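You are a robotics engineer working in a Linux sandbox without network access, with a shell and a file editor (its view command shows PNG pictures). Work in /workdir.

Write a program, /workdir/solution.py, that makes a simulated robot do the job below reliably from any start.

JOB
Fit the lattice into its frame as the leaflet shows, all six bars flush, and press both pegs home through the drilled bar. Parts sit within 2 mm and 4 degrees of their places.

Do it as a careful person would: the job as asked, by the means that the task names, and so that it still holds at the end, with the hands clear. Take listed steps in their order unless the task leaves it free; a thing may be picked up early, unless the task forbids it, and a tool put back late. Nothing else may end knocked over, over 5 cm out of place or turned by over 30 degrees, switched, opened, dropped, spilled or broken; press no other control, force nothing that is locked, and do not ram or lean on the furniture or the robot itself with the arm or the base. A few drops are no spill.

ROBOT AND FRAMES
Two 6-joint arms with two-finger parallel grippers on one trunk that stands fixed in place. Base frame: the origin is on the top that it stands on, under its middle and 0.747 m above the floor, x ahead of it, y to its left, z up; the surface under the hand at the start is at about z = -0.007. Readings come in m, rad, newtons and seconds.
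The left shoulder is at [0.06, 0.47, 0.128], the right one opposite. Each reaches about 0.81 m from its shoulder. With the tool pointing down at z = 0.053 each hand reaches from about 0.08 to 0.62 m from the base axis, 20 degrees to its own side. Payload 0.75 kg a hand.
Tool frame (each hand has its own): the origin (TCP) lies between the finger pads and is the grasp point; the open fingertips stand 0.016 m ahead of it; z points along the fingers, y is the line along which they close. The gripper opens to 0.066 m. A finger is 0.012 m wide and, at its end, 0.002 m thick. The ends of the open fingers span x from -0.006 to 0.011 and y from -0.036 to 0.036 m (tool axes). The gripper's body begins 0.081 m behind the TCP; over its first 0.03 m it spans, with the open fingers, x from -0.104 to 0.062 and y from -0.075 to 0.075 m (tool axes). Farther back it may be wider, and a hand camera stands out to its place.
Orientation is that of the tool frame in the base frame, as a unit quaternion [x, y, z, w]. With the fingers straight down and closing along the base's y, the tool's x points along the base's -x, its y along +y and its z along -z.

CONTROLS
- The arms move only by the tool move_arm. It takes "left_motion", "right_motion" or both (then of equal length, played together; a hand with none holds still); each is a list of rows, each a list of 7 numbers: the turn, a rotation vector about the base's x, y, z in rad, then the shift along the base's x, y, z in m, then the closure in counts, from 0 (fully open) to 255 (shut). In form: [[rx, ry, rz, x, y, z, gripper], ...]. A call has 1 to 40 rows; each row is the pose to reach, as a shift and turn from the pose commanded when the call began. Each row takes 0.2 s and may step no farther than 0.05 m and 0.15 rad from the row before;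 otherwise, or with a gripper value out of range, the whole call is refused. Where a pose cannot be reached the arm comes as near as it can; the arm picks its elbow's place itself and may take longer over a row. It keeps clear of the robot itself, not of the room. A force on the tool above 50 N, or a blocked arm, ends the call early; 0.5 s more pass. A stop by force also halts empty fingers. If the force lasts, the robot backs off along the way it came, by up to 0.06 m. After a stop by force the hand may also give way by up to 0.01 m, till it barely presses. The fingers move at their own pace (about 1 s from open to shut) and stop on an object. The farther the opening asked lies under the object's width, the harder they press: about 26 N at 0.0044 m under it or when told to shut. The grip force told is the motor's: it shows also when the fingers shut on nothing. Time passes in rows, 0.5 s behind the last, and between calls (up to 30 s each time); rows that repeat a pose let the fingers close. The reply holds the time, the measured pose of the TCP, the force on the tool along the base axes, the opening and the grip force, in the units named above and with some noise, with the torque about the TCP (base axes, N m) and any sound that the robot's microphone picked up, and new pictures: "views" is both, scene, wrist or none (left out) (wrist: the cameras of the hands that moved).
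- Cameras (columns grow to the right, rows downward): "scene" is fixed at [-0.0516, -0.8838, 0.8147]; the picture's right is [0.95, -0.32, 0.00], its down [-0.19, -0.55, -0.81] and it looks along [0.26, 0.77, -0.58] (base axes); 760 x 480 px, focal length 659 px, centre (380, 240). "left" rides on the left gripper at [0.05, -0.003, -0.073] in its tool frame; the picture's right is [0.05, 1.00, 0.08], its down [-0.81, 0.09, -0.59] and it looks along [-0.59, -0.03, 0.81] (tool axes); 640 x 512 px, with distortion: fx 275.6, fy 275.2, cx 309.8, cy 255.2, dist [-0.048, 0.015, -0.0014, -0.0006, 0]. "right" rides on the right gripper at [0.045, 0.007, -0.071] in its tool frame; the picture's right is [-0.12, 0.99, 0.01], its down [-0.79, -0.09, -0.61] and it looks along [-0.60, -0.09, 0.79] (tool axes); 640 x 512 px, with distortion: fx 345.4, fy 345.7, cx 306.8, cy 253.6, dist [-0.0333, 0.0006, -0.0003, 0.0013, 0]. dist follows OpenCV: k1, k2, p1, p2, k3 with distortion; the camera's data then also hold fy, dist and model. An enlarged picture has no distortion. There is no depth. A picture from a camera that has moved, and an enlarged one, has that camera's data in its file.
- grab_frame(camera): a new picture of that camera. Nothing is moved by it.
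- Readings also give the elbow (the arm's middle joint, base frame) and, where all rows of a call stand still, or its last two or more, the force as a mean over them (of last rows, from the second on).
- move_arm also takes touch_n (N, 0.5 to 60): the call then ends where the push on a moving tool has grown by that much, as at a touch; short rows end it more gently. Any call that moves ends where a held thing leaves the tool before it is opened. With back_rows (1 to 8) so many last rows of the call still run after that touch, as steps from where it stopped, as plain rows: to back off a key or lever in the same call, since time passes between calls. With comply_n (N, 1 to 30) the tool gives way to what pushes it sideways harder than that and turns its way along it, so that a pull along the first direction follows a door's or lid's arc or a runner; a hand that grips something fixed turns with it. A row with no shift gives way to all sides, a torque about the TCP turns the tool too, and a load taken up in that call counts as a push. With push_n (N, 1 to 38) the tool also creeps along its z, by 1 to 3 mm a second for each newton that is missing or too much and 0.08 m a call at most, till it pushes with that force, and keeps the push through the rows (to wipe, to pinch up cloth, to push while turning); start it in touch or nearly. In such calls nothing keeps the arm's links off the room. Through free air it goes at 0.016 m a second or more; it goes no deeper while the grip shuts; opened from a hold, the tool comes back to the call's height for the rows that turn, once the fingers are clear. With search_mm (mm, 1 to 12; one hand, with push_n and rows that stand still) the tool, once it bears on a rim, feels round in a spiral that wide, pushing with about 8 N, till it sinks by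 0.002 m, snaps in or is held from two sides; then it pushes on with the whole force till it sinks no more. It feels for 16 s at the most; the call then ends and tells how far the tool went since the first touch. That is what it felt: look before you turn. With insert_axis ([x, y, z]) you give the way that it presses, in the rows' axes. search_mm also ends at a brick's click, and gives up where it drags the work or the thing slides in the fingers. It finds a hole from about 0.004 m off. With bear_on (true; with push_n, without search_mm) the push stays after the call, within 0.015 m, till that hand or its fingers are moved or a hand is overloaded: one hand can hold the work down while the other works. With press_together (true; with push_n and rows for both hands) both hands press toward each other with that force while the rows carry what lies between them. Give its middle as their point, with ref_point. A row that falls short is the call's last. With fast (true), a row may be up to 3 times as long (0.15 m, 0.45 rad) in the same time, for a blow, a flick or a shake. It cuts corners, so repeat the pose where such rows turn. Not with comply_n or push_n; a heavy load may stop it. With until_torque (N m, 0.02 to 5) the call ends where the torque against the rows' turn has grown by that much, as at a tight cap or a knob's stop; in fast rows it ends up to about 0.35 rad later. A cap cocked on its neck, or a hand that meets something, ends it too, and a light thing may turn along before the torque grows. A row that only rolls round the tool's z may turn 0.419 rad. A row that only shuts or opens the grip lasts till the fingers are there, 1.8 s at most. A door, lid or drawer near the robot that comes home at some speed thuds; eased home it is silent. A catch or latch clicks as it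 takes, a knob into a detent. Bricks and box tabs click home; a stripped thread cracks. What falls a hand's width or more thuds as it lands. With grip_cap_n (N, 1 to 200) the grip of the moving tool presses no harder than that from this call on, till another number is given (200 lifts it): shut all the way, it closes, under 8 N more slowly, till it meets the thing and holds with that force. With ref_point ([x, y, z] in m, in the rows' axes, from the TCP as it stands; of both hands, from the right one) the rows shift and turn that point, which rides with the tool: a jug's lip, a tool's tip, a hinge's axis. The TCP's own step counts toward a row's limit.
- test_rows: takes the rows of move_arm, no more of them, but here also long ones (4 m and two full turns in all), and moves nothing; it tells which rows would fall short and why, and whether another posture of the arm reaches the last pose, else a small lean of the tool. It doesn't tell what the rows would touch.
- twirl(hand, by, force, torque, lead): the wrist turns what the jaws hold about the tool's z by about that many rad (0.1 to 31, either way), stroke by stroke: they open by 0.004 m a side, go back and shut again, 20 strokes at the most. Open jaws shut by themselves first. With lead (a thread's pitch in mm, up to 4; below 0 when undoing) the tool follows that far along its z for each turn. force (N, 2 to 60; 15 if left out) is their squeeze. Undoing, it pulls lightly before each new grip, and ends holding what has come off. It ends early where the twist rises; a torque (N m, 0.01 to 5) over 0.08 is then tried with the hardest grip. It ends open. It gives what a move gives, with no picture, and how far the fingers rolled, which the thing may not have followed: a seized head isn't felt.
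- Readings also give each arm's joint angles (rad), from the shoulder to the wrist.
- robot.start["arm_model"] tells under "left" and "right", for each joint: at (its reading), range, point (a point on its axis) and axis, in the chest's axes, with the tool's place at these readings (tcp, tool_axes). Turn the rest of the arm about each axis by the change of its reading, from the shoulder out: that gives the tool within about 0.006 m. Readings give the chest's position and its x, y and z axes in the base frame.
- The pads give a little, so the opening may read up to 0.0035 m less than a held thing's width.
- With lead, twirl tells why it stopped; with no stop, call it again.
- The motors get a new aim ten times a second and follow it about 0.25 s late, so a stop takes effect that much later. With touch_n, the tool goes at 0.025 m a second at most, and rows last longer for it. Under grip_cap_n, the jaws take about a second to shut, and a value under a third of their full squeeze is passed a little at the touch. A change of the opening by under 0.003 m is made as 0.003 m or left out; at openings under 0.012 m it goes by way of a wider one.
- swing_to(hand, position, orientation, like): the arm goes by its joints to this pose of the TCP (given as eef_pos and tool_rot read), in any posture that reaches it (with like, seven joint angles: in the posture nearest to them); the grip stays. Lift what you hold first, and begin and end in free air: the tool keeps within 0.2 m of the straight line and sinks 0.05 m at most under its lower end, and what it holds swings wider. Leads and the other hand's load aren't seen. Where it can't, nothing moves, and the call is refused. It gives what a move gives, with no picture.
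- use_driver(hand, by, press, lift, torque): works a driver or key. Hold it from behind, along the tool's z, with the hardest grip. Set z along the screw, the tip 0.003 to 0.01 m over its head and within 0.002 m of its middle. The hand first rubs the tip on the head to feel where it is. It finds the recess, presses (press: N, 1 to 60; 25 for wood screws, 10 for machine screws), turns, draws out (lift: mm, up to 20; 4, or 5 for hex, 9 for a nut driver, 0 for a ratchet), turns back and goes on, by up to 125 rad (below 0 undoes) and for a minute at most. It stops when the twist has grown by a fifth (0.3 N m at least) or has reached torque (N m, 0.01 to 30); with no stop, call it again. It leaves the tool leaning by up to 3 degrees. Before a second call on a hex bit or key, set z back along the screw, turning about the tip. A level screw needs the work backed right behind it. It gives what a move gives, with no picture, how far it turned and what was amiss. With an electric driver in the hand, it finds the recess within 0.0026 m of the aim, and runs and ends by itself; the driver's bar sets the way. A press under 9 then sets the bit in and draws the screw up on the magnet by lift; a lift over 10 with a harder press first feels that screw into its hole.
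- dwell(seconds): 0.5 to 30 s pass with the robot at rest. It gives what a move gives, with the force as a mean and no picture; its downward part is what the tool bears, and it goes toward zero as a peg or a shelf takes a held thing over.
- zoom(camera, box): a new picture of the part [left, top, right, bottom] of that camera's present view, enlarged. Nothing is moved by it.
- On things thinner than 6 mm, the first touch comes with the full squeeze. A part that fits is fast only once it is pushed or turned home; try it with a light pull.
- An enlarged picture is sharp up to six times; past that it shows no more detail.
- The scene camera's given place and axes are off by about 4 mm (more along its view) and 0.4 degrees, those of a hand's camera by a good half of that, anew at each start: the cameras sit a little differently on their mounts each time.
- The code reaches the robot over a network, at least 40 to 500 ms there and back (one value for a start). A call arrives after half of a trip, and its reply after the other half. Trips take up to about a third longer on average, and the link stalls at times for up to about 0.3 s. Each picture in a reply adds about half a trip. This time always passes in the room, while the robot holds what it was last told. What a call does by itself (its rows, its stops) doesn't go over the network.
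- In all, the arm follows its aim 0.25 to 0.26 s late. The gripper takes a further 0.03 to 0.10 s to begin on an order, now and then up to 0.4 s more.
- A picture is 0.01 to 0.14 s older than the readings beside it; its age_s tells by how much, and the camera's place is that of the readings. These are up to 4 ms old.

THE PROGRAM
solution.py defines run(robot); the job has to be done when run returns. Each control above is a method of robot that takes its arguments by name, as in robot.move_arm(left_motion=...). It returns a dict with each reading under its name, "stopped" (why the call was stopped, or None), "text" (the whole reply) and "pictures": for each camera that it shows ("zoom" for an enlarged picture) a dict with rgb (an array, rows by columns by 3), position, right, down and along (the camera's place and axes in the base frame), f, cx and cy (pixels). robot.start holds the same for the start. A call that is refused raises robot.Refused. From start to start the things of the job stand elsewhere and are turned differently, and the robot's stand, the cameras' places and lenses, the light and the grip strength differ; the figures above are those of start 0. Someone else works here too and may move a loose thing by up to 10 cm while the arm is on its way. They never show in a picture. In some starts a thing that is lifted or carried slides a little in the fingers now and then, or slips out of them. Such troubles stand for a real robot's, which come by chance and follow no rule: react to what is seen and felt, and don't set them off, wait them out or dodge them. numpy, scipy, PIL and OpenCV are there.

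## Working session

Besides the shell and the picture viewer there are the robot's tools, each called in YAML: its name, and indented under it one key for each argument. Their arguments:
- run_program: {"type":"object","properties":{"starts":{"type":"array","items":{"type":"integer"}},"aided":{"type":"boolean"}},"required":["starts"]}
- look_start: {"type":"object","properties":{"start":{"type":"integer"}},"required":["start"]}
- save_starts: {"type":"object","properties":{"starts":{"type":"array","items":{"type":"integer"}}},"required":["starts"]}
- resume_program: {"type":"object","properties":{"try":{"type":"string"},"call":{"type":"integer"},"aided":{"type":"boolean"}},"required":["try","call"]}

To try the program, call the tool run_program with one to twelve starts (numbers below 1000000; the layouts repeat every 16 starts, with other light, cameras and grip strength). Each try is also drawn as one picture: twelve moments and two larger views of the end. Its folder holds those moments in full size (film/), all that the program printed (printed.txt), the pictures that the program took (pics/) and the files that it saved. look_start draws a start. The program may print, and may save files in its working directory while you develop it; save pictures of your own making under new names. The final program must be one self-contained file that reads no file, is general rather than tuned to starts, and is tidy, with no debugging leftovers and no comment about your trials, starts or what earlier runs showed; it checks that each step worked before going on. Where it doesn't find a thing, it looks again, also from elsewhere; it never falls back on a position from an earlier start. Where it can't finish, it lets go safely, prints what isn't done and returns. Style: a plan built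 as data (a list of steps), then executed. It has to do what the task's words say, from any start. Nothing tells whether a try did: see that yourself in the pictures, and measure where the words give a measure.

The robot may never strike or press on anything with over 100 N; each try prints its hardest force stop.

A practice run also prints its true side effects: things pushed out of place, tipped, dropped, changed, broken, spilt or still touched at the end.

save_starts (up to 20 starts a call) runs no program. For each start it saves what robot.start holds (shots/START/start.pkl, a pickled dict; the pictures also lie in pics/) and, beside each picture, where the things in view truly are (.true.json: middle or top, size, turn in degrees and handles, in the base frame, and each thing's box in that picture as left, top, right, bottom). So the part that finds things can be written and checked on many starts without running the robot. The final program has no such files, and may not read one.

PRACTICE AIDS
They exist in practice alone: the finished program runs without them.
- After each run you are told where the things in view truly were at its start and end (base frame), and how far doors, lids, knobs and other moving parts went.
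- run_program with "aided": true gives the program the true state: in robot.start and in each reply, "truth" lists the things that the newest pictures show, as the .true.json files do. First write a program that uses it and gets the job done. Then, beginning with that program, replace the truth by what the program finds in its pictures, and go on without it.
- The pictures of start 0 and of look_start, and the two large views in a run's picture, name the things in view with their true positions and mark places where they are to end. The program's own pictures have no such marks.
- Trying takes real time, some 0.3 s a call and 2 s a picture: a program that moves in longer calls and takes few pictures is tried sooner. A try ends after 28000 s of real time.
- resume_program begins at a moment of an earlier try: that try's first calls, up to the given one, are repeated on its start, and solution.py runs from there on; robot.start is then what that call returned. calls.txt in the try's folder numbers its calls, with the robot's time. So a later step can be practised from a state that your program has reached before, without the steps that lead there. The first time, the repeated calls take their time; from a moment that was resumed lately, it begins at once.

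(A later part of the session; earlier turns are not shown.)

```bash
cd /workdir && cat src/d_bench.py
```

```text
# ---------------------------------------------------------------- what is where

# How far a pose may be off: along, across and up in m, then roll, pitch and yaw in rad.
ON_TABLE = (0.005, 0.004, 0.003, 0.005, 0.005, 0.03)
ASKEW = (0.005, 0.004, 0.006, 0.12, 0.06, 0.03)
IN_OTHER_HAND = (0.004, 0.008, 0.008, 0.02, 0.06, 0.06), (0.001, 0.004, 0.006, 0.01, 0.06, 0.03)  # at each of two looks
IN_BLOCK = (0.0005, 0.0005, 0.0005, 0.01, 0.01, 0.01)
LOST = (0.003, 0.003, 0.003, 0.3, 0.3, 0.001)
ANYHOW = (0.02, 0.02, 0.02, 0.06, 0.06, 0.06)
STRAY = 0.1  # how far someone else may move a loose part
LINES = {'pale': (-1, 0, 1), 'brown': (-1, 1), 'drilled': (0,), 'peg': (-1, 1)}
Part = namedtuple('Part', 'kind pose')
Place = namedtuple('Place', 'kind line')


class Assembly:
    """Shapes that move as one: (shape, pose within the whole) pairs."""

    def __init__(self, members):
        self.members = members

    def edges(self, T, view):
        return [np.concatenate(x) for x in zip(*[shape.edges(T @ at, view) for shape, at in self.members])]

    def hides(self, T, view, points):
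        return np.any([shape.hides(T @ at, view, points) for shape, at in self.members], axis=0)


def spot_frame(view):
    """The frame in a picture from an uncalibrated camera: its fit, and the side that it seems to have."""
    chart = Chart([view], 0.017, (-0.02, -0.38), (0.58, 0.42))
    shapes = [make_shape('frame', side) for side in np.arange(0.19, 0.285, 0.01)]
    found = best_first((*chart.matches(shape, 1, span=90)[0], shape) for shape in shapes)
    return max(((fit(shape, T, [view], ANYHOW, reach=0.008), 2 * shape.half[0]) for _, T, shape in found[:3]),
               key=lambda pair: pair[0].support)


class Bench:
    """The frame (its x axis through the two holes), the places filled so far, and the loose parts."""

    def __init__(self, frame, side, views):
        self.side, self.height = side, HEIGHT * side
        self.shapes = {kind: make_shape(kind, side) for kind in NAMES}
        self.filled, self.loose, self.block, self.vacated, self.mistaken = [], [], [], [], []
        floors = [[x * side, 0, (HEIGHT / 2 - UPPER_CUT) * side] for x in (-HOLE_AT, HOLE_AT)]
        ways = [frame, frame @ flat(0, 0, 0, np.pi / 2)]
        holes = [sum(darkness(views, p, PEG_RADIUS * side, (self.shapes['frame'], T)) for p in apply(T, floors))
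                 for T in ways]
        say('holes', np.round(holes, 2))
        if abs(holes[0] - holes[1]) < 0.2:
            raise Trouble("the frame's holes are not seen")
        self.frame, self.origin, self.kit_ys = ways[np.argmax(holes)], frame[:3, 3], [frame[1, 3]]
        table = list(itertools.product(*[np.linspace(-0.25, 0.25, 5) * side] * 2, [-self.height / 2]))
        self.cast = {arm: np.mean([brownness(apply(frame, points), [view for view in views if view.arm is arm])
                                   for points in (table, self.shapes['frame'].top_points)])
                     for arm in {view.arm for view in views}}

    def seat(self, place):
        """Where the part of a place belongs, within the frame."""
        if place.kind == 'peg':
            return flat(place.line * HOLE_AT * self.side, 0, (PEG_LENGTH - HEIGHT) / 2 * self.side)
        return flat(0, 0, 0, np.pi / 2 * (place.kind == 'pale')) @ flat(0, place.line * SPACING * self.side, 0)

    def goal(self, place):
        return self.frame @ self.seat(place)

    def open_places(self, kind):
        return [Place(kind, line) for line in LINES[kind] if (kind, line) not in self.filled]

    def count(self, kind):
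        return sum(place.kind == kind for place in self.filled)

    def stock(self, kind):
        """The loose parts of a kind, whichever way up."""
        parts = [part for part in self.loose if kind in part.kind]
        if not parts:
            raise Trouble(f'no loose {NAMES[kind]} is seen')
        return parts

    def take(self, T):
        """Strikes the part at T off the loose ones."""
        part = min(self.loose, key=lambda part: norm(gap(part.pose, T)[:3]))
        self.loose = [other for other in self.loose if other is not part]
        self.mistaken = [other for other in self.mistaken if norm(gap(other.pose, T)[:3]) > 0.02]
        self.vacated += [T] * self.stands(part.kind, T)

    def room(self, points):
        """How far these points keep from the frame, the block and the loose parts."""
        things = [(self.shapes['frame'], self.frame)] + self.block + [(self.shapes[p.kind], p.pose) for p in self.loose]
        return min((np.abs(apply(inv(T), points)) - shape.half).max(-1).min() for shape, T in things)

    def finger_room(self, kind, tool):
        """The room on either side of a bar, where a hand at this pose grips it."""
        half = self.shapes[kind].half[1]
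        return np.array([self.room(apply(raised(tool, -0.002), [0, y, 0])) for y in (-half, half)])

    def tightness(self, kind, tool):
        """A cost for a grip that leaves a finger little room."""
        return np.clip((0.01 - self.finger_room(kind, tool).min()) / 0.003, 0, 3)

    def free_spots(self):
        """Where bars have lain and there is still room for one, with the fingers."""
        return [T for T in self.vacated if self.room(np.linspace(*self.ends(T), 20)) > 0.018]

    def table(self):
        return self.frame[2, 3] - self.height / 2

    def clearance(self, points):
        """How far these points keep from the table and from the wood of the panel and the block."""
        things = [(shape, self.frame @ at) for shape, at in self.panel().members] + self.block
        return min(points[:, 2].min() - self.table(), *[shape.distance(T, points) for shape, T in things])

    def ends(self, T):
        return apply(T, np.outer((-0.5, 0.5), [self.side, 0, 0]))

    def proud(self, T):
        """How far the two ends of a bar at T stand above the frame."""
        return apply(inv(self.frame), self.ends(T))[:, 2]

    def is_leaning(self, T):
        return abs(roll_of(T)) > 0.3

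    def is_askew(self, T):
        """Whether a bar at T rests on something else than the table."""
        return self.proud(T).max() > 0.007 or abs(roll_of(T)) > 0.1

    def stands(self, kind, T):
        """Whether this is a bar that stands upright on the table."""
        return kind in BARS and not self.is_askew(T)

    def is_flush(self, place, view):
        found = fit(self.shapes[place.kind], self.goal(place), [view], (0.002, 0.0003, 0.005, 0.002, 0.05, 0.002),
                    [(self.panel(), self.frame)])
        say('CHECK', found, self.goal(place))
        return found.support > 0.55 and self.proud(found.pose).max() < 0.002

    def confirm(self, place, view):
        """Notes a place as filled, if the view shows its bar flush. Tells whether it does."""
        self.filled.append(place)
        with contextlib.suppress(Trouble):
            self.follow_frame(view)
            if self.is_flush(place, view):
                return True
        self.filled.pop()
        return False

    def peg_top(self, place, view):
        """The top of the peg that stands in a hole. It may stand high, and lean."""
        shape, home = self.shapes['peg'], self.goal(place)
        top, toward = shape.half * [0, 0, 1], unit((view.pose[:3, 3] - home[:3, 3]) * [1, 1, 0])
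        guesses = [raised(about(apply(home, -top), lean * toward) @ home, rise)
                   for rise in np.linspace(0, 0.016, 5) for lean in (0, -0.07, 0.07, -0.14, 0.14)]
        found = max((fit(shape, T, [view], (0.0005, 0.0005, 0.002, 0.03, 0.03, 0.001), [(self.panel(), self.frame)],
                         reach=0.002, tinted=False) for T in guesses), key=lambda f: f.support * f.count ** 0.3)
        say('peg', found, home)
        return apply(found.pose if found.support > 0.65 else raised(home, 0.01), top)

    def gapes(self, place, view):
        """Whether a peg's hole shows black and empty."""
        mouth = apply(self.frame, [place.line * HOLE_AT * self.side, 0, self.height / 2])
        say('dark', round(darkness([view], mouth, HOLE_RADIUS * self.side), 2))
        return darkness([view], mouth, HOLE_RADIUS * self.side) > 0.77

    def panel(self):
        bars = [(self.shapes[p.kind], self.seat(p)) for p in self.filled if p.kind != 'peg']
        return Assembly([(self.shapes['frame'], np.eye(4))] + bars)

    def surroundings(self, T):
        """What may cover a part that lies at T."""
        near = [p for p in self.loose if p.kind != 'peg' and 0.015 < norm(gap(p.pose, T)[:3]) < self.side]
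        return [(self.panel(), self.frame)] + self.block + [(self.shapes[p.kind], p.pose) for p in near]

    def seems_shifted(self, kind, T, view):
        """Whether a bar fits the view better somewhere else along its length."""
        merits = [merit(fit(self.shapes[kind], S, [view], ON_TABLE, reach=0.002, tinted=False))
                  for S in lengthwise(T, STRAY)]
        say('shifted', round(max(merits[5:]) - max(merits[:3]), 2))
        return max(merits[5:]) > max(merits[:3]) + 0.015

    def follow_frame(self, view, held=()):
        """Measures the frame anew, as it slides a little whenever something is pressed into it."""
        panel = self.panel()
        found = fit(panel, self.frame, [view], (0.004, 0.004, 0.003, 0.004, 0.004, 0.02),
                    [(panel, self.frame), *held], reach=0.008)
        say('frame', found, self.frame)
        if merit(found) < 0.56:
            raise Trouble('the frame is not where it was')
        self.frame = found.pose

    def find_frame(self, chart, views):
        """Looks for the frame all over the table, in case it has been moved."""
        (_, T), = chart.matches(self.shapes['frame'], 1, span=90)
        T = flat(*T[:3, 3], yaw_of(self.frame) + wrap(yaw_of(T) - yaw_of(self.frame), np.pi / 2))
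        found = max((fit(self.panel(), guess, self.best_views(self.shapes['frame'], guess, views), ON_TABLE,
                         [(self.panel(), guess)], reach=0.008) for guess in (self.frame, T)), key=merit)
        say('refound', found, self.frame)
        if merit(found) < 0.6:
            raise Trouble('the frame is not seen')
        self.frame = flat(*found.pose[:3, 3], yaw_of(found.pose))

    def best_views(self, shape, T, views):
        def remoteness(view):
            return norm(view.pose[:3, 3] - T[:3, 3]) - view.shows(view.project(apply(T, shape.rim[0]))).mean()
        return sorted(views, key=remoteness)[:2]

    def runs_along(self, T, lines):
        """Whether a bar at T is the same as one at any of these poses."""
        return any((np.abs(apply(inv(S), self.ends(T)))[:, :2] < (self.side, 0.012)).all() for S in lines)

    def is_over_frame(self, T):
        return np.abs(apply(inv(self.frame), T[:3, 3])).max() < self.side / 2

    def is_fixed(self, T):
        """Whether what seems to be a loose bar at T is a rail, or a bar that is in."""
        empty = [self.goal(place) for kind in BARS for place in self.open_places(kind)]
        return self.is_over_frame(T) and self.proud(T).max() < 0.65 * self.height and not self.runs_along(T, empty)

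    def is_new(self, T):
        return not self.is_fixed(T) and not self.runs_along(T, [part.pose for part in self.loose])

    def search(self, shape, chart, views, count):
        """The likeliest places of a thing of this shape that stands on the table, as (rating, pose) pairs."""
        rough = []
        for score, T in chart.matches(shape, 20):
            if score > 0.45 and not self.is_over_frame(T):
                fits = [(fit(shape, T, [view], ON_TABLE), view) for view in self.best_views(shape, T, views)]
                found, view = max(fits, key=lambda pair: merit(pair[0]))
                rough.append((score + found.support / 2, score, found.pose, view))
        fine = [(score, fit_along(shape, T, [view], ON_TABLE)) for _, score, T, view in best_first(rough)[:count]]
        return [(score + found.support / 2, found.pose) for score, found in fine]

    def postures(self, shape, lift):
        """How a fallen bar may lie beneath the face that it shows: (pose from that of a flat one, spread) pairs."""
        options = [(np.eye(4), ASKEW if lift else ON_TABLE)]
        options += [(pose(turn([0, pitch, 0])), ASKEW) for pitch in (-0.15, 0.15) if lift]
        return options + [(about(shape.half * [0, 0, 1], [roll, 0, 0]), ASKEW) for roll in (-0.55, 0.55) if not lift]

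    def search_fallen(self, kind, views):
        """Like search, for a bar that may lie on any face or on other parts: (rating, pose, state) triples."""
        rough = []
        for state, lift in itertools.product(STATES, (0, 0.5, 1)):
            shape = self.shapes[state + kind]
            chart = self.chart(views, 2 * shape.half[2] + lift * self.height, self.kit_ys)
            for score, T in chart.matches(shape, 20, 360 if state == TOPPLED else 180):
                if score > 0.3 and min(self.kit_ys) - STRAY < T[1, 3] < max(self.kit_ys) + STRAY and self.is_new(T):
                    pair = self.best_views(shape, T, views)
                    found, spread = max(((fit(shape, T @ posture, pair, spread, reach=0.006), spread)
                                         for posture, spread in self.postures(shape, lift)), key=lambda f: merit(f[0]))
                    if self.is_new(found.pose):
                        rough.append((merit(found) + score / 2, score, found.pose, pair, spread, state))
        fine = [(score, fit_along(self.shapes[state + kind], T, pair, spread, span=0.05), state)
                for _, score, T, pair, spread, state in best_first(rough)[:10]]
        return [(merit(found) + score / 2, found.pose, state) for score, found, state in fine]

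    def way_up(self, kind, T, views):
        """The state of a bar that stands on edge: upright or upturned."""
        pair = self.best_views(self.shapes[kind], T, views)
        merits = [merit(fit_along(self.shapes[state + kind], T, pair, ON_TABLE)) for state in ('', UPTURNED)]
        say('way', kind, np.array(merits))
        return UPTURNED if merits[1] > merits[0] + 0.1 else ''

    def sort_of(self, T, views):
        """Tells the bars apart: by their colour against that of the frame and the table, and by their holes."""
        shape = self.shapes['brown']
        view = self.best_views(shape, T, views)[0]
        if brownness(apply(T, shape.top_points), [view]) < self.cast[view.arm] + 0.045:
            return 'pale'
        holes = sum(max(darkness(views, apply(T, [x * self.side + shift, 0, self.height / 2]), HOLE_RADIUS * self.side)
                        for shift in np.linspace(-0.006, 0.006, 7)) for x in (-HOLE_AT, HOLE_AT))
        say('holes', round(holes, 2))
        return 'drilled' if holes > 0.45 else 'brown'

    def chart(self, views, height, ys=(-0.5, 0.56)):
        """The table round these values of y, charted at this height above it."""
        return Chart(views, self.table() + height, (-0.1, min(ys) - 0.22), (0.7, max(ys) + 0.22))

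    def take_stock(self, views, strict=True):
        """Finds the frame and the loose parts in pictures of the whole table, the plainest to see first."""
        chart, standing = self.chart(views, self.height), {}
        self.find_frame(chart, views)
        self.loose, self.block = [], []
        for kinds in filter(self.missing, (BARS[:1], BARS[1:])):
            found = self.search(self.shapes[kinds[0]], chart, views, len(self.missing(kinds)) + 3)
            standing[kinds] = [(rating, T, '') for rating, T in found]
            self.note_bars(kinds, standing[kinds], views, 1.1)
        self.kit_ys += [part.pose[1, 3] for part in self.loose]
        for kinds in filter(self.missing, standing):
            self.note_bars(kinds, self.search_fallen(kinds[0], views), views, 1.05 if strict else 1.0)
            self.note_bars(kinds, standing[kinds], views, 1.05)
        self.find_pegs(chart, views)

    def missing(self, kinds):
        """One entry for each bar of these kinds that is neither fitted nor found."""
        return [kind for kind in kinds
                for _ in range(len(self.open_places(kind)) - sum(kind in part.kind for part in self.loose))]

    def note_bars(self, kinds, candidates, views, least):
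        """Notes the best rated of the candidates as the missing bars of these kinds."""
        for rating, T, state in best_first(candidates):
            missing = self.missing(kinds)
            if not missing or rating < least - 0.15 or not self.is_new(T):
                continue
            say('candidate', state + kinds[0], round(rating, 2), T[:3, 3], round(yaw_of(T), 2), self.proud(T) * 1e3, round(roll_of(T), 2))
            known = [part.kind for part in self.mistaken if norm(gap(part.pose, T)[:3]) < 0.02]
            kind = known[-1] if known else self.sort_of(T, views)
            if kind in kinds and rating > least:
                kind = kind if kind in missing else missing[0]
                state = state if state == TOPPLED else self.way_up(kind, T, views)
                seated = [place for place in self.open_places(kind)
                          if norm(gap(self.goal(place), T)[:3]) < 0.003 and self.proud(T).max() < 0.002]
                self.filled += seated
                self.loose += [] if seated else [Part(state + kind, T)]

    def find_pegs(self, chart, views):
        """Notes the block and its pegs. Only a slanting view tells a peg from an empty hole."""
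        block, options = self.shapes['block'], []
        z = PEG_FOOT + PEG_LENGTH / 2 - BLOCK[2] / 2
        slots = [flat(x * self.side, 0, z * self.side) for x in (-PEG_AT, PEG_AT)]
        for rating, T in self.search(block, chart, views, 3):
            support = np.zeros(2)
            for view in views:
                if 0.5 < unit(view.pose[:3, 3] - T[:3, 3])[2] < 0.92:
                    seen = fit(block, T, [view], ON_TABLE).pose
                    support = np.maximum(support, [self.fit_peg(seen @ slot, view, seen).support for slot in slots])
            options.append((rating + support.max() / 2, T, support))
            say('candidate', 'block', round(rating, 2), T[:3, 3], support)
        if options:
            _, T, support = best_first(options)[0]
            self.block = [(block, T)]
            self.loose += [Part('peg', T @ slot) for slot, seen in zip(slots, support) if seen > 0.65]

    def find_lost_peg(self, views, near, reach):
        """The pose of a peg that stands, leans or lies within this reach of a point."""
        shape, things, options = self.shapes['peg'], [(self.panel(), self.frame)] + self.block, []
        known = [part.pose for part in self.loose] + [self.goal(place) for place in self.filled if place.kind == 'peg']
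        charts = [Chart(views, self.table() + height, near[:2] - reach, near[:2] + reach)
                  for height in np.arange(0.004, 0.04, 0.008)]
        rough = [shape.search(spot, views) for chart in charts for spot in chart.spots(BROWN, int(300 * reach))]
        for contrast, T in best_first(rough)[:30]:
            if all(norm(gap(S, T)[:3]) > 0.012 for S in known):
                found = fit(shape, T, views, LOST, things, reach=0.003, tinted=False)
                options.append((contrast + found.support * min(1, found.count / 100), found.pose))
        rating, T = best_first(options or [(0, None)])[0]
        say('lost', np.array([o[0] for o in best_first(options)[:4]]), *([T[:3, 3] * 1e3, np.degrees(np.arccos(T[2, 2])).round()] if options else []))
        if rating < 1.15:
            raise Trouble('no loose peg is seen')
        return T

    def fit_peg(self, T, view, block, reach=0.001, tinted=True):
        return fit(self.shapes['peg'], T, [view], IN_BLOCK, [(self.shapes['block'], block)], reach, tinted)

    def move_block(self, T):
        """Notes a new pose of the block, with its pegs. Gives the motion."""
        (shape, old), = self.block
        motion = T @ inv(old)
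        self.block = [(shape, T)]
        self.loose = [Part('peg', motion @ part.pose) if part.kind == 'peg' else part for part in self.loose]
        return motion
```

```bash
cd /workdir && cat src/c_arm.py; cat dev/pegdrop.py
```

```text
# ---------------------------------------------------------------- the arms

JOINTS = [0, 1, 3, 4, 5, 6]
SAG = np.array([0, 0.014, 0.02, 0, -0.004, 0])  # where the soft joints rest, against their command
DRAG = np.array([0.004, 0.003, 0.008, 0.0015, 0.002, 0.003])  # how far friction holds them back
DRAG_BY_REACH = np.array([0, 0.03, 0, 0, 0, 0])
STIFFNESS = np.array([170, 170, 160, 80, 80, 80])  # N m per rad
FULL_OPENING, HAND_LENGTH, SHUT_FINGERTIP = 0.066, 0.2, 0.0185
FINGER = np.array([(0.004, y, z) for y, z in (
    (0.002, 0.018), (0.006, 0.018), (0.036, -0.017), (0.062, -0.02), (0.062, -0.062), (0.004, -0.062))])
BETWEEN_FINGERS = np.array([(0.004, -1, -0.062), (0.004, 1, -0.062), (0.004, 1, 0.06), (0.004, -1, 0.06)])
EASY_REACH, FULL_REACH = 0.52, 0.597  # from the shoulder to the wrist


class Arm:
    """One arm: its calibrated kinematics, and moves that allow for its sag and friction."""

    def __init__(self, robot, name):
        self.robot, self.name, self.sign = robot, name, 1 if name == 'left' else -1
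        start = robot.start
        model, chest = start['arm_model'][name], np.array(start['chest position'])
        self.rest, self.range, points, axes = [np.array(model[key], float)[JOINTS]
                                               for key in ('at', 'range', 'point', 'axis')]
        self.points, self.axes = points + chest, unit(axes)
        self.shoulder = self.points[1]
        self.tip = pose(Rotation.from_matrix(np.transpose(model['tool_axes'])).as_matrix(), model['tcp'] + chest)
        self.bias, self.mount, self.sag = np.zeros(6), np.zeros(6), SAG.copy()
        self.lens = inv(self.read_pose(start)) @ View(start['pictures'][name]).pose
        self.jaws, self.heard_snap = FULL_OPENING, False
        self.note(start)
        self.command = self.forward(self.joints - SAG)[0]

    def read_pose(self, reply):
        return pose(Rotation.from_quat(reply[self.name + '_tool_rot']).as_matrix(), reply[self.name + '_eef_pos'])

    def note(self, reply):
        """Takes in the readings of a reply, and its picture if it has one."""
        picture = reply.get('pictures', {}).get(self.name)
        self.view = View(picture) if picture else None
        read = self.view.pose @ inv(self.lens) if picture else self.read_pose(reply)
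        self.joints = self.inverse(read, np.array(reply[self.name + '_joint angles'])[JOINTS])
        self.opening, self.force = reply[self.name + '_opening'], np.array(reply[self.name + '_ft_force'])
        self.heard_snap |= 'snap' in str(reply.get('heard'))
        if picture:
            half = self.opening / 2
            self.view.mask(apply(read, BETWEEN_FINGERS * [1, half + 0.002, 1]), False)
            for side in (-1, 1):
                self.view.mask(apply(read, (FINGER + [0, half, 0]) * [1, side, 1]), True)
            self.view.arm, self.view.joints, self.view.pose = self, self.joints, self.camera(self.joints)[0]

    @property
    def tool(self):
        return self.forward(self.joints + self.bias)[0]

    def forward(self, joints):
        """The tool's pose at these joint angles, and how it moves with each."""
        R, t, axes, points = np.eye(3), np.zeros(3), [], []
        for axis, point, angle in zip(self.axes, self.points, joints - self.rest):
            axes.append(R @ axis)
            points.append(R @ point + t)
            R = R @ turn(axis * angle)
            t = points[-1] - R @ point
        T = pose(R, t) @ self.tip
        return T, np.hstack([np.cross(axes, T[:3, 3] - points), axes]).T

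    def camera(self, joints):
        """The camera's true pose at these readings, and how it moves with bias and mount."""
        T, motion = self.forward(joints + self.bias)
        C = T @ nudged(self.lens, self.mount)
        motion[:3] += np.cross(motion[3:].T, C[:3, 3] - T[:3, 3]).T
        return C, np.hstack([motion, np.kron(np.eye(2), T[:3, :3])])

    def wrist(self, T):
        """From the shoulder to the wrist."""
        return T[:3, 3] - HAND_LENGTH * T[:3, 2] - self.shoulder

    def bearings(self, T):
        """The way the arm points, and how far the hand is twisted against that."""
        x, y, _ = self.wrist(T)
        return np.arctan2(y, x), wrap(yaw_of(T) - np.arctan2(y, x))

    def inverse(self, T, joints=None):
        wrist = self.wrist(T)
        T = shifted(T, unit(wrist) * min(0, FULL_REACH + 0.006 - norm(wrist)))
        if joints is None:
            bearing, twist = self.bearings(T)
            bend = np.arccos(min(norm(wrist) / (FULL_REACH + 0.009), 0.98))
            slope, dip = np.arccos(unit(wrist)[2]), np.arctan2(T[:2, 2] @ unit(wrist[:2]), -T[2, 2])
            joints = np.array([-self.sign * bearing, slope - bend - 0.2, 2 * bend + 0.2, 0,
                               max(np.pi - dip - slope - bend, 0.4), self.sign * twist])
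        for _ in range(25):
            reached, motion = self.forward(joints)
            step = np.linalg.solve(motion.T @ motion + 1e-6 * np.eye(6), motion.T @ gap(T, reached))
            joints = joints + step * 0.3 / max(np.abs(step).max(), 0.3)
            joints[2] = max(joints[2], 0.25)
            if np.abs(step).max() < 1e-3:
                break
        return joints

    def strain(self, T):
        """How awkward a pose is for this arm; infinite where it is out of reach."""
        reach = norm(self.wrist(T))
        if reach > FULL_REACH or norm(self.wrist(T)[:2]) < 0.105:
            return np.inf
        joints = self.inverse(T)
        if joints[4] < 0.3 or (joints < self.range[:, 0] + 0.12).any() or (joints > self.range[:, 1] - 0.12).any():
            return np.inf
        return (max(0, reach - EASY_REACH) / 0.06) ** 3 + (joints[5] / 3) ** 2 + 4 * max(0, 0.8 - joints[4]) ** 2

    def line(self, A, B, step):
        """Poses on the straight way from A to B, the hand twisting the way that the wrist allows."""
        a, b = sum(self.bearings(A)), sum(self.bearings(B))
        lean = turn([0, 0, -a]) @ A[:3, :3]
        tilt = turn_of(turn([0, 0, -b]) @ B[:3, :3] @ lean.T)
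        shift = B[:3, 3] - A[:3, 3]
        count = int(max(norm(shift), np.hypot(b - a, norm(tilt)) / 3.5) / step) + 1
        return [pose(turn([0, 0, a + (b - a) * s]) @ turn(tilt * s) @ lean, A[:3, 3] + shift * s)
                for s in np.arange(1, count + 1) / count]

    def play(self, commands, **options):
        """Sends commanded poses as rows, split so as to keep within the limits of a row and a call."""
        commands = list(commands)
        closure = float(np.clip(255 * (1 - self.jaws / FULL_OPENING), 0, 255))
        while commands:
            rows, last = [], self.command
            while commands and len(rows) < 40 and norm(gap(last, self.command)[3:]) < 2.8:
                step = gap(commands[0], last)
                parts = np.ceil(max(norm(step[:3]) / 0.048, norm(step[3:]) / 0.13))
                last = nudged(last, step / parts) if parts > 1 else commands.pop(0)
                rows.append(np.roll(gap(last, self.command), 3).tolist() + [closure])
            reply = self.robot.move_arm(**{self.name + '_motion': rows}, **({} if commands else options))
            self.command = last
            self.note(reply)
            if reply['stopped']:
                self.sag, self.command = SAG.copy(), self.forward(self.joints - SAG)[0]
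                raise Trouble(f"the {self.name} arm stopped: {reply['stopped']}")

    def go(self, *goals, step=0.03, touching=False, push=0, look=False):
        """Moves through true tool poses, then presses down with up to push newtons.

        In free air it learns the joints' sag from where they end.
        """
        joints = self.joints + self.bias
        drag = DRAG + DRAG_BY_REACH * max(0, norm((goals[-1][:3, 3] - self.shoulder)[:2]) - 0.24)
        lead = np.clip((self.inverse(self.command, self.joints) - self.joints + self.sag) / drag, -1, 1)
        gain = 1 if norm(gap(goals[-1], self.tool)[:3]) > 0.012 else 0.6
        travel, commands = np.zeros(6), []
        for A, B in zip((self.tool,) + goals, goals):
            for T in self.line(A, B, step):
                change = self.inverse(T, joints) - joints
                joints = joints + change
                lead, travel = np.clip(lead + change / 0.001, -1, 1), np.clip(travel + change / 0.005, -1, 1)
                aim = joints - self.bias - self.sag + drag * lead
                commands.append(self.forward(aim)[0])
        give = -self.forward(joints)[1][2] / STIFFNESS
        commands += [self.forward(aim + give * force)[0] for force in np.arange(push, 0, -1.5)[::-1]]
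        self.play(commands + commands[-1:] * (2 * look), **({'views': 'wrist'} if look else {}))
        if not (touching or push or self.force[2] > 14):
            lag = self.joints - aim
            sag = np.where(np.abs(travel) > 0.99, lag + drag * travel, np.clip(self.sag, lag - drag, lag + drag))
            self.sag = self.sag + gain * (sag - self.sag)
            if np.abs(self.sag - SAG).max() > 0.15:
                self.sag, self.command = SAG.copy(), self.forward(self.joints - SAG)[0]
        return self.view

    def bear_down(self, force):
        """Presses down by this many newtons more."""
        aim, give = self.inverse(self.command, self.joints), -self.forward(self.joints)[1][2] / STIFFNESS
        self.play([self.forward(aim + give * force * share)[0] for share in (0.25, 0.5, 0.75, 1)])

    def press(self, force, done):
        """Bears down harder and harder, up to this force, till done() is true or the arm stops."""
        with contextlib.suppress(Trouble):
            for _ in range(force // 3 + 2):
                if done() or self.force[2] > force:
                    break
                self.bear_down(3)
                say('bear', round(self.tool[2, 3] * 1e3, 1), self.force)

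    def steer(self, goal, point):
        """The goal, tilted about a point so that the fine wrist joints make the sideways correction."""
        error = (self.wrist(self.tool) - self.wrist(goal)) * [1, 1, 0]
        lever = self.wrist(goal) + self.shoulder - point
        tilt = np.clip(np.cross([0, 0, 1], error) / lever[2], -0.025, 0.025)
        return about(point, tilt) @ goal

    def grip(self, opening):
        self.jaws = opening
        self.play([self.command] * 2)

    def holds(self):
        """Whether something keeps the fingers from shutting."""
        self.play([self.command] * 4)
        return self.jaws == 0 and self.opening > 0.003


def calibrate(arms, sightings, frame, side):
    """Finds the joints' and cameras' offsets, with the frame's pose and side, from sightings of it.

    A sighting holds a view, the frame's pose in that camera for a side of 1, and its covariance.
    """
    spread = np.r_[np.tile([0.03] * 6 + [0.003] * 3 + [0.004] * 3, 2), np.ones(5)]
    wobble = np.diag([0.0005 ** 2] * 3 + [0.002 ** 2] * 3)
    for _ in range(5):
        offsets = np.concatenate([np.r_[arm.bias, arm.mount] for arm in arms] + [np.zeros(5)])
        information, pull = np.diag(spread ** -2), -offsets / spread ** 2
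        for view, seen, cov in sightings:
            camera, camera_motion = view.arm.camera(view.joints)
            T = camera @ pose(seen[:3, :3], seen[:3, 3] * side)
            ray, lever, motion = T[:3, 3] - camera[:3, 3], np.eye(6), np.zeros((6, 29))
            lever[:3, 3:] = np.cross(np.eye(3), ray).T
            first = 12 * arms.index(view.arm)
            motion[:, first:first + 12] = lever @ camera_motion
            motion[[0, 1, 2, 5], [24, 25, 26, 27]] = -1
            motion[:3, 28] = ray
            error, weight = gap(T, frame), np.linalg.inv(cov + lever @ wobble @ lever.T)
            weight /= 1 + error @ weight @ error / 20
            information += motion.T @ weight @ motion
            pull -= motion.T @ weight @ error
        step = np.linalg.solve(information, pull)
        for arm, part in zip(arms, step[:24].reshape(2, 2, 6)):
            arm.bias, arm.mount = arm.bias + part[0], arm.mount + part[1]
        frame, side = nudged(frame, np.r_[step[24:27], 0, 0, step[27]]), side * (1 + step[28])
    return frame, side

# practice only: lets each peg go once on its way
_pick = Job.pick_peg
def _dropping(self, goal):
    goal = _pick(self, goal)
    if not hasattr(self, 'rng'):
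        self.rng, self.drops = np.random.default_rng(int(abs(self.arms[0].bias[1]) * 1e8)), 0
    self.drops += 1
    if self.drops > 2:
        return goal
    arm, _, T, hold = self.load
    arm.go(raised(T, 0.03) @ hold, step=0.005, touching=True)
    line = arm.line(raised(T, 0.05) @ hold, raised(goal, CARRY_HEIGHT) @ hold, 0.01)
    over = [i for i, S in enumerate(line) if self.bench.is_over_frame(flat(*S[:2, 3], 0))] + [len(line)]
    i = int(self.rng.uniform(0.15, 1) * over[0]) if self.drops == 1 else int(self.rng.uniform(0.5, 1) * len(line))
    S = line[i]
    if self.drops == 2 and self.rng.random() < 0.6:
        S = pose(S[:3, :3], np.r_[self.bench.frame[:2, 3] + self.rng.uniform(-0.08, 0.08, 2), line[-1][2, 3]])
    arm.go(line[0], S, step=0.02)
    arm.jaws = 0.03
    arm.go(shifted(S, [0.004, -0.012, 0]), step=0.005)
    raise Trouble('TEST DROP')
Job.pick_peg = _dropping
```

```bash
cd /workdir && for s in 2 12 5; do echo "=== $s"; grep -n "TEST DROP" runs/054_start$s/trace.txt | head -3; awk '/TEST DROP/{f=1} f' runs/054_start$s/trace.txt | grep -E "TROUBLE|lost|grasp|width|^.{0,6}peg |pressed|plan" | cut -c1-200 | head -50; done
```

```text
=== 2
131:133 TROUBLE TEST DROP
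133 TROUBLE TEST DROP
150 lost [1.81,1.81,1.81,1.81] [253.8,300.3,0.9] 90.0
150 plan lost 4.55 left 50.0 [0.25,-0.6,-0.76] -0.4
154 lost [1.78,1.78,1.78,1.78] [253.6,300.5,1.] 91.0
154 plan lost 4.76 left 50.0 [0.26,-0.6,-0.76] -0.4
157 peg 1.00/56 [-1.,1.1,0.5,-1.1,2.8,0.]
159 grasp [-6.8,16.8,68.2,-19.1,-22.9,-9.2]
160 grasp [-6.8,16.8,68.2,-19.1,-22.9,-9.2]
161 grasp [-6.8,16.8,68.2,-19.1,-22.9,-9.2]
162 width 0.0
162 TROUBLE the hand has no proper grip on the peg
182 lost [1.85,1.84,1.84,1.84] [254.,300.2,0.9] 90.0
182 plan lost 4.44 left 50.0 [0.26,-0.59,-0.76] -0.1
186 lost [1.75,1.75,1.75,1.75] [253.6,300.6,1.] 91.0
186 plan lost 4.56 left 50.0 [0.26,-0.6,-0.76] -0.0
189 peg 1.00/56 [-1.2,0.8,0.9,-0.4,2.7,-0.]
191 grasp [-7.6,15.9,61.6,1.7,11.2,-34.]
192 grasp [-7.6,15.9,61.6,1.7,11.2,-34.]
193 grasp [-7.6,15.9,61.6,1.7,11.2,-34.]
194 width 0.0
194 TROUBLE the hand has no proper grip on the peg
214 lost [1.84,1.84,1.84,1.84] [253.9,300.3,0.7] 90.0
214 plan lost 4.59 left 50.0 [0.26,-0.6,-0.76] -0.3
218 lost [1.74,1.74,1.74,1.74] [253.6,300.5,0.7] 92.0
218 plan lost 4.94 left 50.0 [0.26,-0.61,-0.75] -0.6
221 peg 0.98/55 [-1.3,0.7,0.5,-3.4,3.2,-0.]
223 grasp [-9.2,16.1,65.1,2.3,9.8,-36.2]
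224 grasp [-9.2,16.1,65.1,2.3,9.8,-36.2]
225 grasp [-9.2,16.1,65.1,2.3,9.8,-36.2]
226 width 0.0
226 TROUBLE the hand has no proper grip on the peg
246 lost [1.83,1.82,1.82,1.82] [254.,300.3,0.9] 90.0
246 plan lost 4.56 left 50.0 [0.25,-0.6,-0.76] -0.4
250 lost [1.74,1.72,1.72,1.72] [253.8,299.5,1.7] 81.0
250 plan lost 4.07 left 40.0 [0.28,-0.6,-0.75] 2.0
253 peg 0.98/55 [-0.,0.8,0.4,11.1,-5.9,0.]
255 grasp [-8.7,15.4,64.9,-1.,3.1,-31.1]
256 grasp [-8.7,15.4,64.9,-1.,3.1,-31.1]
257 grasp [-8.7,15.4,64.9,-1.,3.1,-31.1]
258 width 0.0
258 TROUBLE the hand has no proper grip on the peg
278 lost [1.84,1.84,1.83,1.75] [253.8,300.2,0.9] 90.0
278 plan lost 4.44 left 50.0 [0.26,-0.6,-0.76] 0.1
282 lost [1.79,1.77,1.77,1.77] [253.7,300.5,0.9] 89.0
282 plan lost 4.55 left 50.0 [0.26,-0.6,-0.76] 0.1
285 peg 1.00/56 [-1.2,0.9,0.6,-1.4,2.4,-0.]
287 grasp [-6.1,16.8,61.2,6.3,7.1,-20.3]
288 grasp [-6.1,16.8,61.2,6.3,7.1,-20.3]
289 grasp [-6.1,16.8,61.2,6.3,7.1,-20.3]
290 width 0.0
=== 12
152:150 TROUBLE TEST DROP
150 TROUBLE TEST DROP
167 lost [1.71,1.69,1.69,1.69] [250.3,268.1,-2.7] 88.0
167 plan lost 4.07 left 50.0 [0.53,-0.42,-0.74] 0.9
171 lost [1.77,1.76,1.76,1.69] [250.6,268.1,-2.3] 89.0
171 plan lost 5.09 left 50.0 [0.62,-0.23,-0.75] -0.0
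173 peg 0.70/39 [-0.4,0.2,0.6,-11.8,1.8,0.]
175 grasp [-16.4,5.2,67.5,-9.4,-5.3,3.5]
176 grasp [-16.4,5.2,67.5,-9.4,-5.3,3.5]
177 grasp [-16.4,5.2,67.5,-9.4,-5.3,3.5]
178 width 0.0
178 TROUBLE the hand has no proper grip on the peg
197 lost [1.72,1.71,1.7,1.68] [250.1,267.6,-2.1] 92.0
197 plan lost 3.99 left 50.0 [0.53,-0.41,-0.74] 1.1
201 lost [1.77,1.76,1.76,1.5] [250.5,268.1,-2.6] 90.0
201 plan lost 4.05 left 50.0 [0.51,-0.4,-0.76] 1.0
203 peg 0.82/46 [-0.4,-1.3,0.6,-6.1,0.1,-0.]
205 grasp [-13.4,11.8,69.8,10.4,-3.9,6.3]
206 grasp [-13.4,11.8,69.8,10.4,-3.9,6.3]
207 grasp [-13.4,11.8,69.8,10.4,-3.9,6.3]
208 width 0.0
208 TROUBLE the hand has no proper grip on the peg
227 lost [1.72,1.64,1.63,1.63] [250.3,267.8,-1.9] 83.0
227 plan lost 2.97 left 40.0 [0.55,-0.39,-0.73] 2.5
231 lost [1.78,1.72,1.71,1.66] [250.5,268.,-2.] 90.0
231 plan lost 5.42 left 40.0 [0.6,-0.47,-0.65] 0.9
233 peg 0.88/49 [-0.2,-1.3,0.4,-8.2,-0.5,-0.]
235 grasp [-12.6,6.,86.4,36.9,30.6,143.7]
236 grasp [-12.6,6.,86.4,36.9,30.6,143.7]
237 grasp [-12.6,6.,86.4,36.9,30.6,143.7]
238 width 0.0
238 TROUBLE the hand has no proper grip on the peg
254 lost [1.65,1.64,1.63,1.63] [250.4,267.7,-0.7] 81.0
254 plan lost 4.37 left 40.0 [0.61,-0.31,-0.73] 2.8
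258 lost [1.73,1.72,1.72,1.72] [251.,268.,-0.4] 79.0
258 plan lost 4.04 left 30.0 [0.57,-0.49,-0.66] 5.3
260 peg 0.64/36 [0.2,0.4,0.1,-23.5,-1.3,0.]
262 grasp [-11.7,11.3,83.5,30.3,14.2,121.7]
263 grasp [-11.7,11.3,83.5,30.3,14.2,121.7]
264 grasp [-11.7,11.3,83.5,30.3,14.2,121.7]
265 width 0.0
265 TROUBLE the hand has no proper grip on the peg
281 lost [1.74,1.74,1.72,1.72] [250.1,267.7,-2.4] 90.0
281 plan lost 4.05 left 50.0 [0.51,-0.4,-0.76] 1.2
285 lost [1.77,1.74,1.72,1.67] [250.9,268.2,-1.] 85.0
285 plan lost 3.47 left 40.0 [0.54,-0.45,-0.71] 3.4
287 peg 0.57/32 [0.2,0.4,0.1,-1.5,-2.3,0.]
289 grasp [-13.1,14.6,80.4,7.,-5.1,4.1]
290 grasp [-13.1,14.6,80.4,7.,-5.1,4.1]
291 grasp [-13.1,14.6,80.4,7.,-5.1,4.1]
292 width 0.0
=== 5
132:134 TROUBLE TEST DROP
342:454 TROUBLE TEST DROP
134 TROUBLE TEST DROP
151 lost [1.78,1.78,1.77,1.76] [387.9,135.9,3.9] 90.0
151 plan lost 1.53 left 40.0 [-0.39,-0.67,-0.64] 1.1
155 lost [1.87,1.86,1.86,1.86] [388.9,136.,3.8] 89.0
155 plan lost 1.94 left 40.0 [-0.39,-0.67,-0.63] -0.6
158 peg 0.79/44 [-0.5,-2.2,1.3,-5.5,5.8,0.]
160 grasp [6.8,7.8,6.7,0.7,-6.4,19.4]
161 grasp [7.3,7.5,6.7,-0.3,-5.,25.1]
162 grasp [8.1,7.1,6.3,1.3,-6.2,27.1]
163 width 0.0
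163 TROUBLE the hand has no proper grip on the peg
182 lost [1.81,1.8,1.8,1.76] [388.4,135.6,4.4] 89.0
182 plan lost 1.53 left 40.0 [-0.38,-0.65,-0.65] 4.8
186 lost [1.86,1.86,1.86,1.86] [388.8,136.1,4.2] 91.0
186 plan lost 1.52 left 40.0 [-0.39,-0.67,-0.63] 1.9
189 peg 0.82/46 [-0.7,-2.3,1.1,-3.8,8.,-0.]
191 grasp [6.3,5.,6.1,-4.7,-7.3,22.1]
192 grasp [7.,3.7,5.5,-2.1,-12.,17.4]
193 grasp [6.9,3.8,5.5,-2.4,-13.2,14.9]
194 width 0.0
194 TROUBLE the hand has no proper grip on the peg
213 lost [1.89,1.89,1.87,1.8] [388.6,135.7,4.6] 90.0
213 plan lost 1.53 left 40.0 [-0.38,-0.66,-0.65] 4.1
217 lost [1.83,1.83,1.82,1.82] [388.6,136.2,4.2] 90.0
217 plan lost 1.52 left 40.0 [-0.38,-0.67,-0.64] 3.3
220 peg 1.00/56 [-0.7,-2.5,-1.,2.5,-6.9,0.]
222 grasp [3.2,5.8,3.7,1.4,4.3,16.2]
223 grasp [4.5,4.9,4.5,2.6,13.,18.8]
224 grasp [4.9,4.7,3.8,4.2,9.7,23.4]
225 width 0.0
225 TROUBLE the hand has no proper grip on the peg
244 lost [1.82,1.82,1.82,1.81] [389.1,135.4,4.2] 85.0
244 plan lost 2.36 right -40.0 [0.36,0.61,-0.71] 3.9
249 lost [1.67,1.67,1.67,1.64] [385.8,135.,2.5] 88.0
249 plan lost 4.79 right -40.0 [0.53,0.55,-0.64] -0.6
251 peg 0.98/41 [0.8,0.5,-0.5,2.5,-9.,0.]
253 grasp [-1.67,1.74,0.75,-0.41,1.35,0.68]
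254 width 6.5
274 plan press right 0.91 16.0
275 peg 0.88/28 [-0.3,-0.6,11.4,22.4,-9.7,-0.]
277 TROUBLE the right arm stopped: stopped in row 28 (right hand): the arm was blocked; the commanded pose is now the measured one
289 plan press right 0.91 16.0
290 peg 0.91/29 [-0.3,-0.6,10.8,24.,-13.,-0.]
315 pressed [0.,0.,43.9] [7.3,9.2,5.8] False
316 TROUBLE the peg is not home
331 plan press right 0.91 16.0
332 peg 0.94/29 [-0.2,-0.8,9.6,54.5,-10.2,-0.5]
358 pressed [0.,0.,30.8] [-3.2,-1.9,0.6] False
359 TROUBLE the peg is not home
363 TROUBLE the right arm stopped: stopped in row 18 (right hand): the arm was blocked; the commanded pose is now the measured one
```

```bash
cd /workdir && cat dev/tr.py dev/show.py; cat dev/log.py; sed -n 1,140p src/b_vis.py
```

```text
import sys,pickle
from collections import namedtuple
L=pickle.load(open(sys.argv[1]+'/log.pkl','rb')); k=-1; seen=set()
for n,kw,o in L:
    if n=='note': continue
    k+=1
    t=o.get('truth') or []; t=t if isinstance(t,list) else t['things']
    for x in t:
        if sys.argv[2] in x['name']:
            s=f"{x['name']} {x['centre']} yaw {x['yaw']} tilt {x['tilt']}"
            if s not in seen and int(sys.argv[3])<=k<=int(sys.argv[4]): print(k,s)
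            seen.add(s)
from env import *
job,V=load(sys.argv[1]); L=job.L; calls=[int(x) for x in sys.argv[4:]]; ims=[]; kind='pale'
SH={k:make_shape(k,L) for k in ('frame','pale','brown','drilled','block','peg')}
for v in V:
    items=[]
    for n in v.notes:
        t=n['tag']
        if t in('bar','held','CHECK'): items.append((SH[kind],n['args'][0][0]))
        if t.lower() in('frame','block','peg') and isinstance(n['args'][0],tuple): items.append((SH[t.lower()],n['args'][0][0]))
        if t=='plan': kind=n['args'][0] if n['args'][0] in SH else 'peg'
    if v.call in calls:
        Image.fromarray(overlay(v,items,2)).save(f'v/a{v.call}.png'); ims.append(f'v/a{v.call}.png')
os.system(f'python3 dev/mont.py v/m.png {sys.argv[2]} {sys.argv[3]} '+' '.join(ims))
import pickle, numpy as np
class Logged:
    def __init__(self, robot):
        self._r = robot; self.start = robot.start; self.Refused = robot.Refused
        self.log = [('start', {}, self._strip(robot.start))]
    def _strip(self, r):
        o = {k: v for k, v in r.items() if k != 'pictures'}
        o['pictures'] = {c: {k: v for k, v in p.items() if k != 'rgb'} for c, p in r.get('pictures', {}).items()}
        return o
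    def note(self, tag, **kw):
        self.log.append(('note', dict(tag=tag, **kw), {}))
    def save(self):
        pickle.dump(self.log, open('log.pkl', 'wb'))
    def __getattr__(self, name):
        f = getattr(self._r, name)
        def g(**kw):
            try:
                r = f(**kw)
            except self.Refused as e:
                self.log.append((name, kw, {'refused': str(e)})); raise
            self.log.append((name, kw, self._strip(r)))
            return r
        return g


# ---------------------------------------------------------------- seeing

LIGHT = np.array([0.3, 0.35, 0.35])
RED = np.array([1.0, -0.4, -0.6])
WARM = LIGHT + 2 * RED
BROWN = np.array([0.85, -0.5, -0.5])
# Points just inside a dowel's outline, then just outside: along it in half lengths, across and past its ends in radii.
DOWEL_PROBES = np.array([[[(along, side * (1 + out), 0) for along in np.linspace(-0.8, 0.8, 5)]
                          + [(end, 0.4 * side, end * out) for end in (-1, 1)] for side in (-1, 1)]
                         for out in (-0.45, 0.6)])


class View:
    """A picture with its camera model."""

    def __init__(self, picture):
        self.rgb = np.asarray(picture['rgb'])[..., :3].astype(np.float32)
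        axes = np.column_stack([picture['right'], picture['down'], picture['along']])
        self.pose = pose(Rotation.from_matrix(axes).as_matrix(), picture['position'])
        self.focal = np.array([picture['f'], picture.get('fy', picture['f'])])
        self.centre = np.array([picture['cx'], picture['cy']]) - 0.5
        self.dist = np.asarray(picture.get('dist', np.zeros(5)), float)
        self.size = np.array(self.rgb.shape[1::-1])
        self.arm = self.joints = None
        soft = cv2.GaussianBlur(self.rgb, (0, 0), 1.0)
        top = soft.max(2)
        black = (top < 0.36 * np.percentile(top, 75)) & (top - soft.min(2) < 8 + 0.25 * top)
        black = cv2.morphologyEx(black.astype(np.uint8), cv2.MORPH_OPEN, np.ones((7, 7)))
        self.robot_mask = black.astype(np.float32)

    def mask(self, corners, covered):
        """Notes whether the robot covers what lies within these corners."""
        outline = np.linspace(corners, np.roll(corners, -1, 0), 8, axis=1).reshape(-1, 3)
        cv2.fillPoly(self.robot_mask, [self.project(outline).astype(np.int32)], int(covered))

    def project(self, points):
        local = apply(inv(self.pose), points)
        depth = np.maximum(local[..., 2], 1e-3)
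        x, y = local[..., 0] / depth, local[..., 1] / depth
        k1, k2, p1, p2, k3 = self.dist
        r = np.minimum(x * x + y * y, 3.0)
        near = r < 3.0
        u = x * k + near * (2 * p1 * x * y + p2 * (r + 2 * x * x))
        v = y * k + near * (2 * p2 * x * y + p1 * (r + 2 * y * y))
        return np.stack([u, v], -1) * self.focal + self.centre

    def sample(self, uv, image=None):
        image = self.rgb if image is None else image
        where = uv.reshape(len(uv), -1, 2).astype(np.float32)
        values = cv2.remap(image, where, None, cv2.INTER_LINEAR, borderMode=cv2.BORDER_REPLICATE)
        return values.reshape(uv.shape[:-1] + image.shape[2:])

    def shows(self, uv):
        """Which pixels lie in the picture and are not covered by the robot."""
        return ((uv > 2) & (uv < self.size - 3)).all(-1) & (self.sample(uv, self.robot_mask) < 0.3)


class Timber:
    """A box with box-shaped cuts and round holes. Its top stands out from its surroundings by the tint."""

    def __init__(self, size, cuts, holes, tint):
        self.half, self.tint = np.array(size) / 2, tint
        cuts = np.clip(np.reshape(cuts, (-1, 2, 3)), -self.half, self.half)
        ticks = [np.unique(np.r_[-h, h, cuts[..., a].ravel()].round(9)) for a, h in enumerate(self.half)]
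        middles = np.stack(np.meshgrid(*[(t[1:] + t[:-1]) / 2 for t in ticks], indexing='ij'), -1)
        solid = np.ones(middles.shape[:3], bool)
        for low, high in cuts:
            solid &= ~((middles > low) & (middles < high)).all(-1)
        self.boxes = np.array([[[ticks[a][cell[a] + e] for a in range(3)] for e in (0, 1)]
                               for cell in np.argwhere(solid)])
        self.tops = self.boxes[self.boxes[:, 1, 2] > self.half[2] - 1e-6]
        self.top_points = self.tops.mean(1) * [1, 1, 0] + [0, 0, self.half[2]]
        rows, axis = [], np.eye(3)
        for a, b, c in ((0, 1, 2), (1, 2, 0), (2, 0, 1)):
            cells = np.pad(solid, 1).transpose(a, b, c)
            for i, j, k in np.ndindex(len(ticks[a]) - 1, len(ticks[b]), len(ticks[c])):
                around = cells[i + 1, j:j + 2, k:k + 2]
                if around.sum() != 1:
                    continue
                out_b, out_c = 1 - 2 * np.argwhere(around)[0]
                low, high = ticks[a][i:i + 2]
                count = max(14 if a == 1 and abs(ticks[0][k]) == ticks[0][-1] else 1, round((high - low) / 0.003))
                for s in low + (np.arange(count) + 0.5) * (high - low) / count:
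                    point = s * axis[a] + ticks[b][j] * axis[b] + ticks[c][k] * axis[c]
                    rows.append([point, axis[a], out_b * axis[b], out_c * axis[c]])
        for (x, radius), angle in itertools.product(holes, np.arange(14) * np.pi / 7):
            outward, along, up = turn([0, 0, angle])
            rows.append([radius * outward + [x, 0, self.half[2]], along, up, -outward])
        self.rim = np.array(rows).transpose(1, 0, 2)

    def distance(self, T, points):
        """How far the nearest of the points keeps from this piece."""
        points = apply(inv(T), points)[:, None]
        return np.maximum(self.boxes[:, 0] - points, points - self.boxes[:, 1]).max(-1).min()

    def hides(self, T, view, points):
        """Which of the points this piece covers in the view."""
        points = apply(inv(T), points)
        ray = apply(inv(T), view.pose[:3, 3]) - points
        scale = norm(ray)[:, None] / np.where(np.abs(ray) < 1e-9, 1e-9, ray)
        enter, leave = 0.0003, norm(ray)[:, None]
        for a in range(3):
            t0, t1 = [(self.boxes[None, :, e, a] - points[:, a, None]) * scale[:, a, None] for e in (0, 1)]
            enter, leave = np.maximum(enter, np.minimum(t0, t1)), np.minimum(leave, np.maximum(t0, t1))
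        return (leave > enter).any(1)

    def edges(self, T, view):
        """Edge points that face the camera, each with its direction, its inner side and its tint."""
        points, along, one, two = self.rim @ T[:3, :3].T
        points = points + T[:3, 3]
        ray = unit(view.pose[:3, 3] - points)
        a, b = (ray * one).sum(1), (ray * two).sum(1)
        swap = (b + 2 * (two[:, 2] > 0.7) * (b > 0) > a + 2 * (one[:, 2] > 0.7) * (a > 0))[:, None]
        face, inward = np.where(swap, two, one), -np.where(swap, one, two)
        top = face[:, 2] > 0.7
        keep = (np.maximum(a, b) > 0.12) & (inward[:, 2] < 0.7) & ~self.hides(T, view, points)
        return points[keep], along[keep], inward[keep], np.outer(top[keep], self.tint)


class Dowel:
    """A dark cylinder along its z axis."""

    def __init__(self, radius, length):
        self.half = np.array([radius, radius, length / 2])

    def edges(self, T, view):
        radius, _, half = self.half
        eye = apply(inv(T), view.pose[:3, 3])
        rows = [[[0, s * radius, z], [0, 0, 1], [0, -s, 0]]
                for s in (-1, 1) for z in np.linspace(-0.85, 0.85, 14) * half]
        for end, a in itertools.product((-1, 1), np.linspace(-1, 1, 14)):
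            x, y = np.cos(a) * np.sign(half - end * eye[2]), np.sin(a)
            rows.append([[radius * x, radius * y, end * (half - 0.0004)], [-y, x, 0], [0, 0, -end]])
        facing = T @ flat(0, 0, 0, np.arctan2(eye[1], eye[0]))
        points, along, inward = np.array(rows).transpose(1, 0, 2) @ facing[:3, :3].T
        return points + T[:3, 3], along, inward, np.tile(-LIGHT, (len(points), 1))
```

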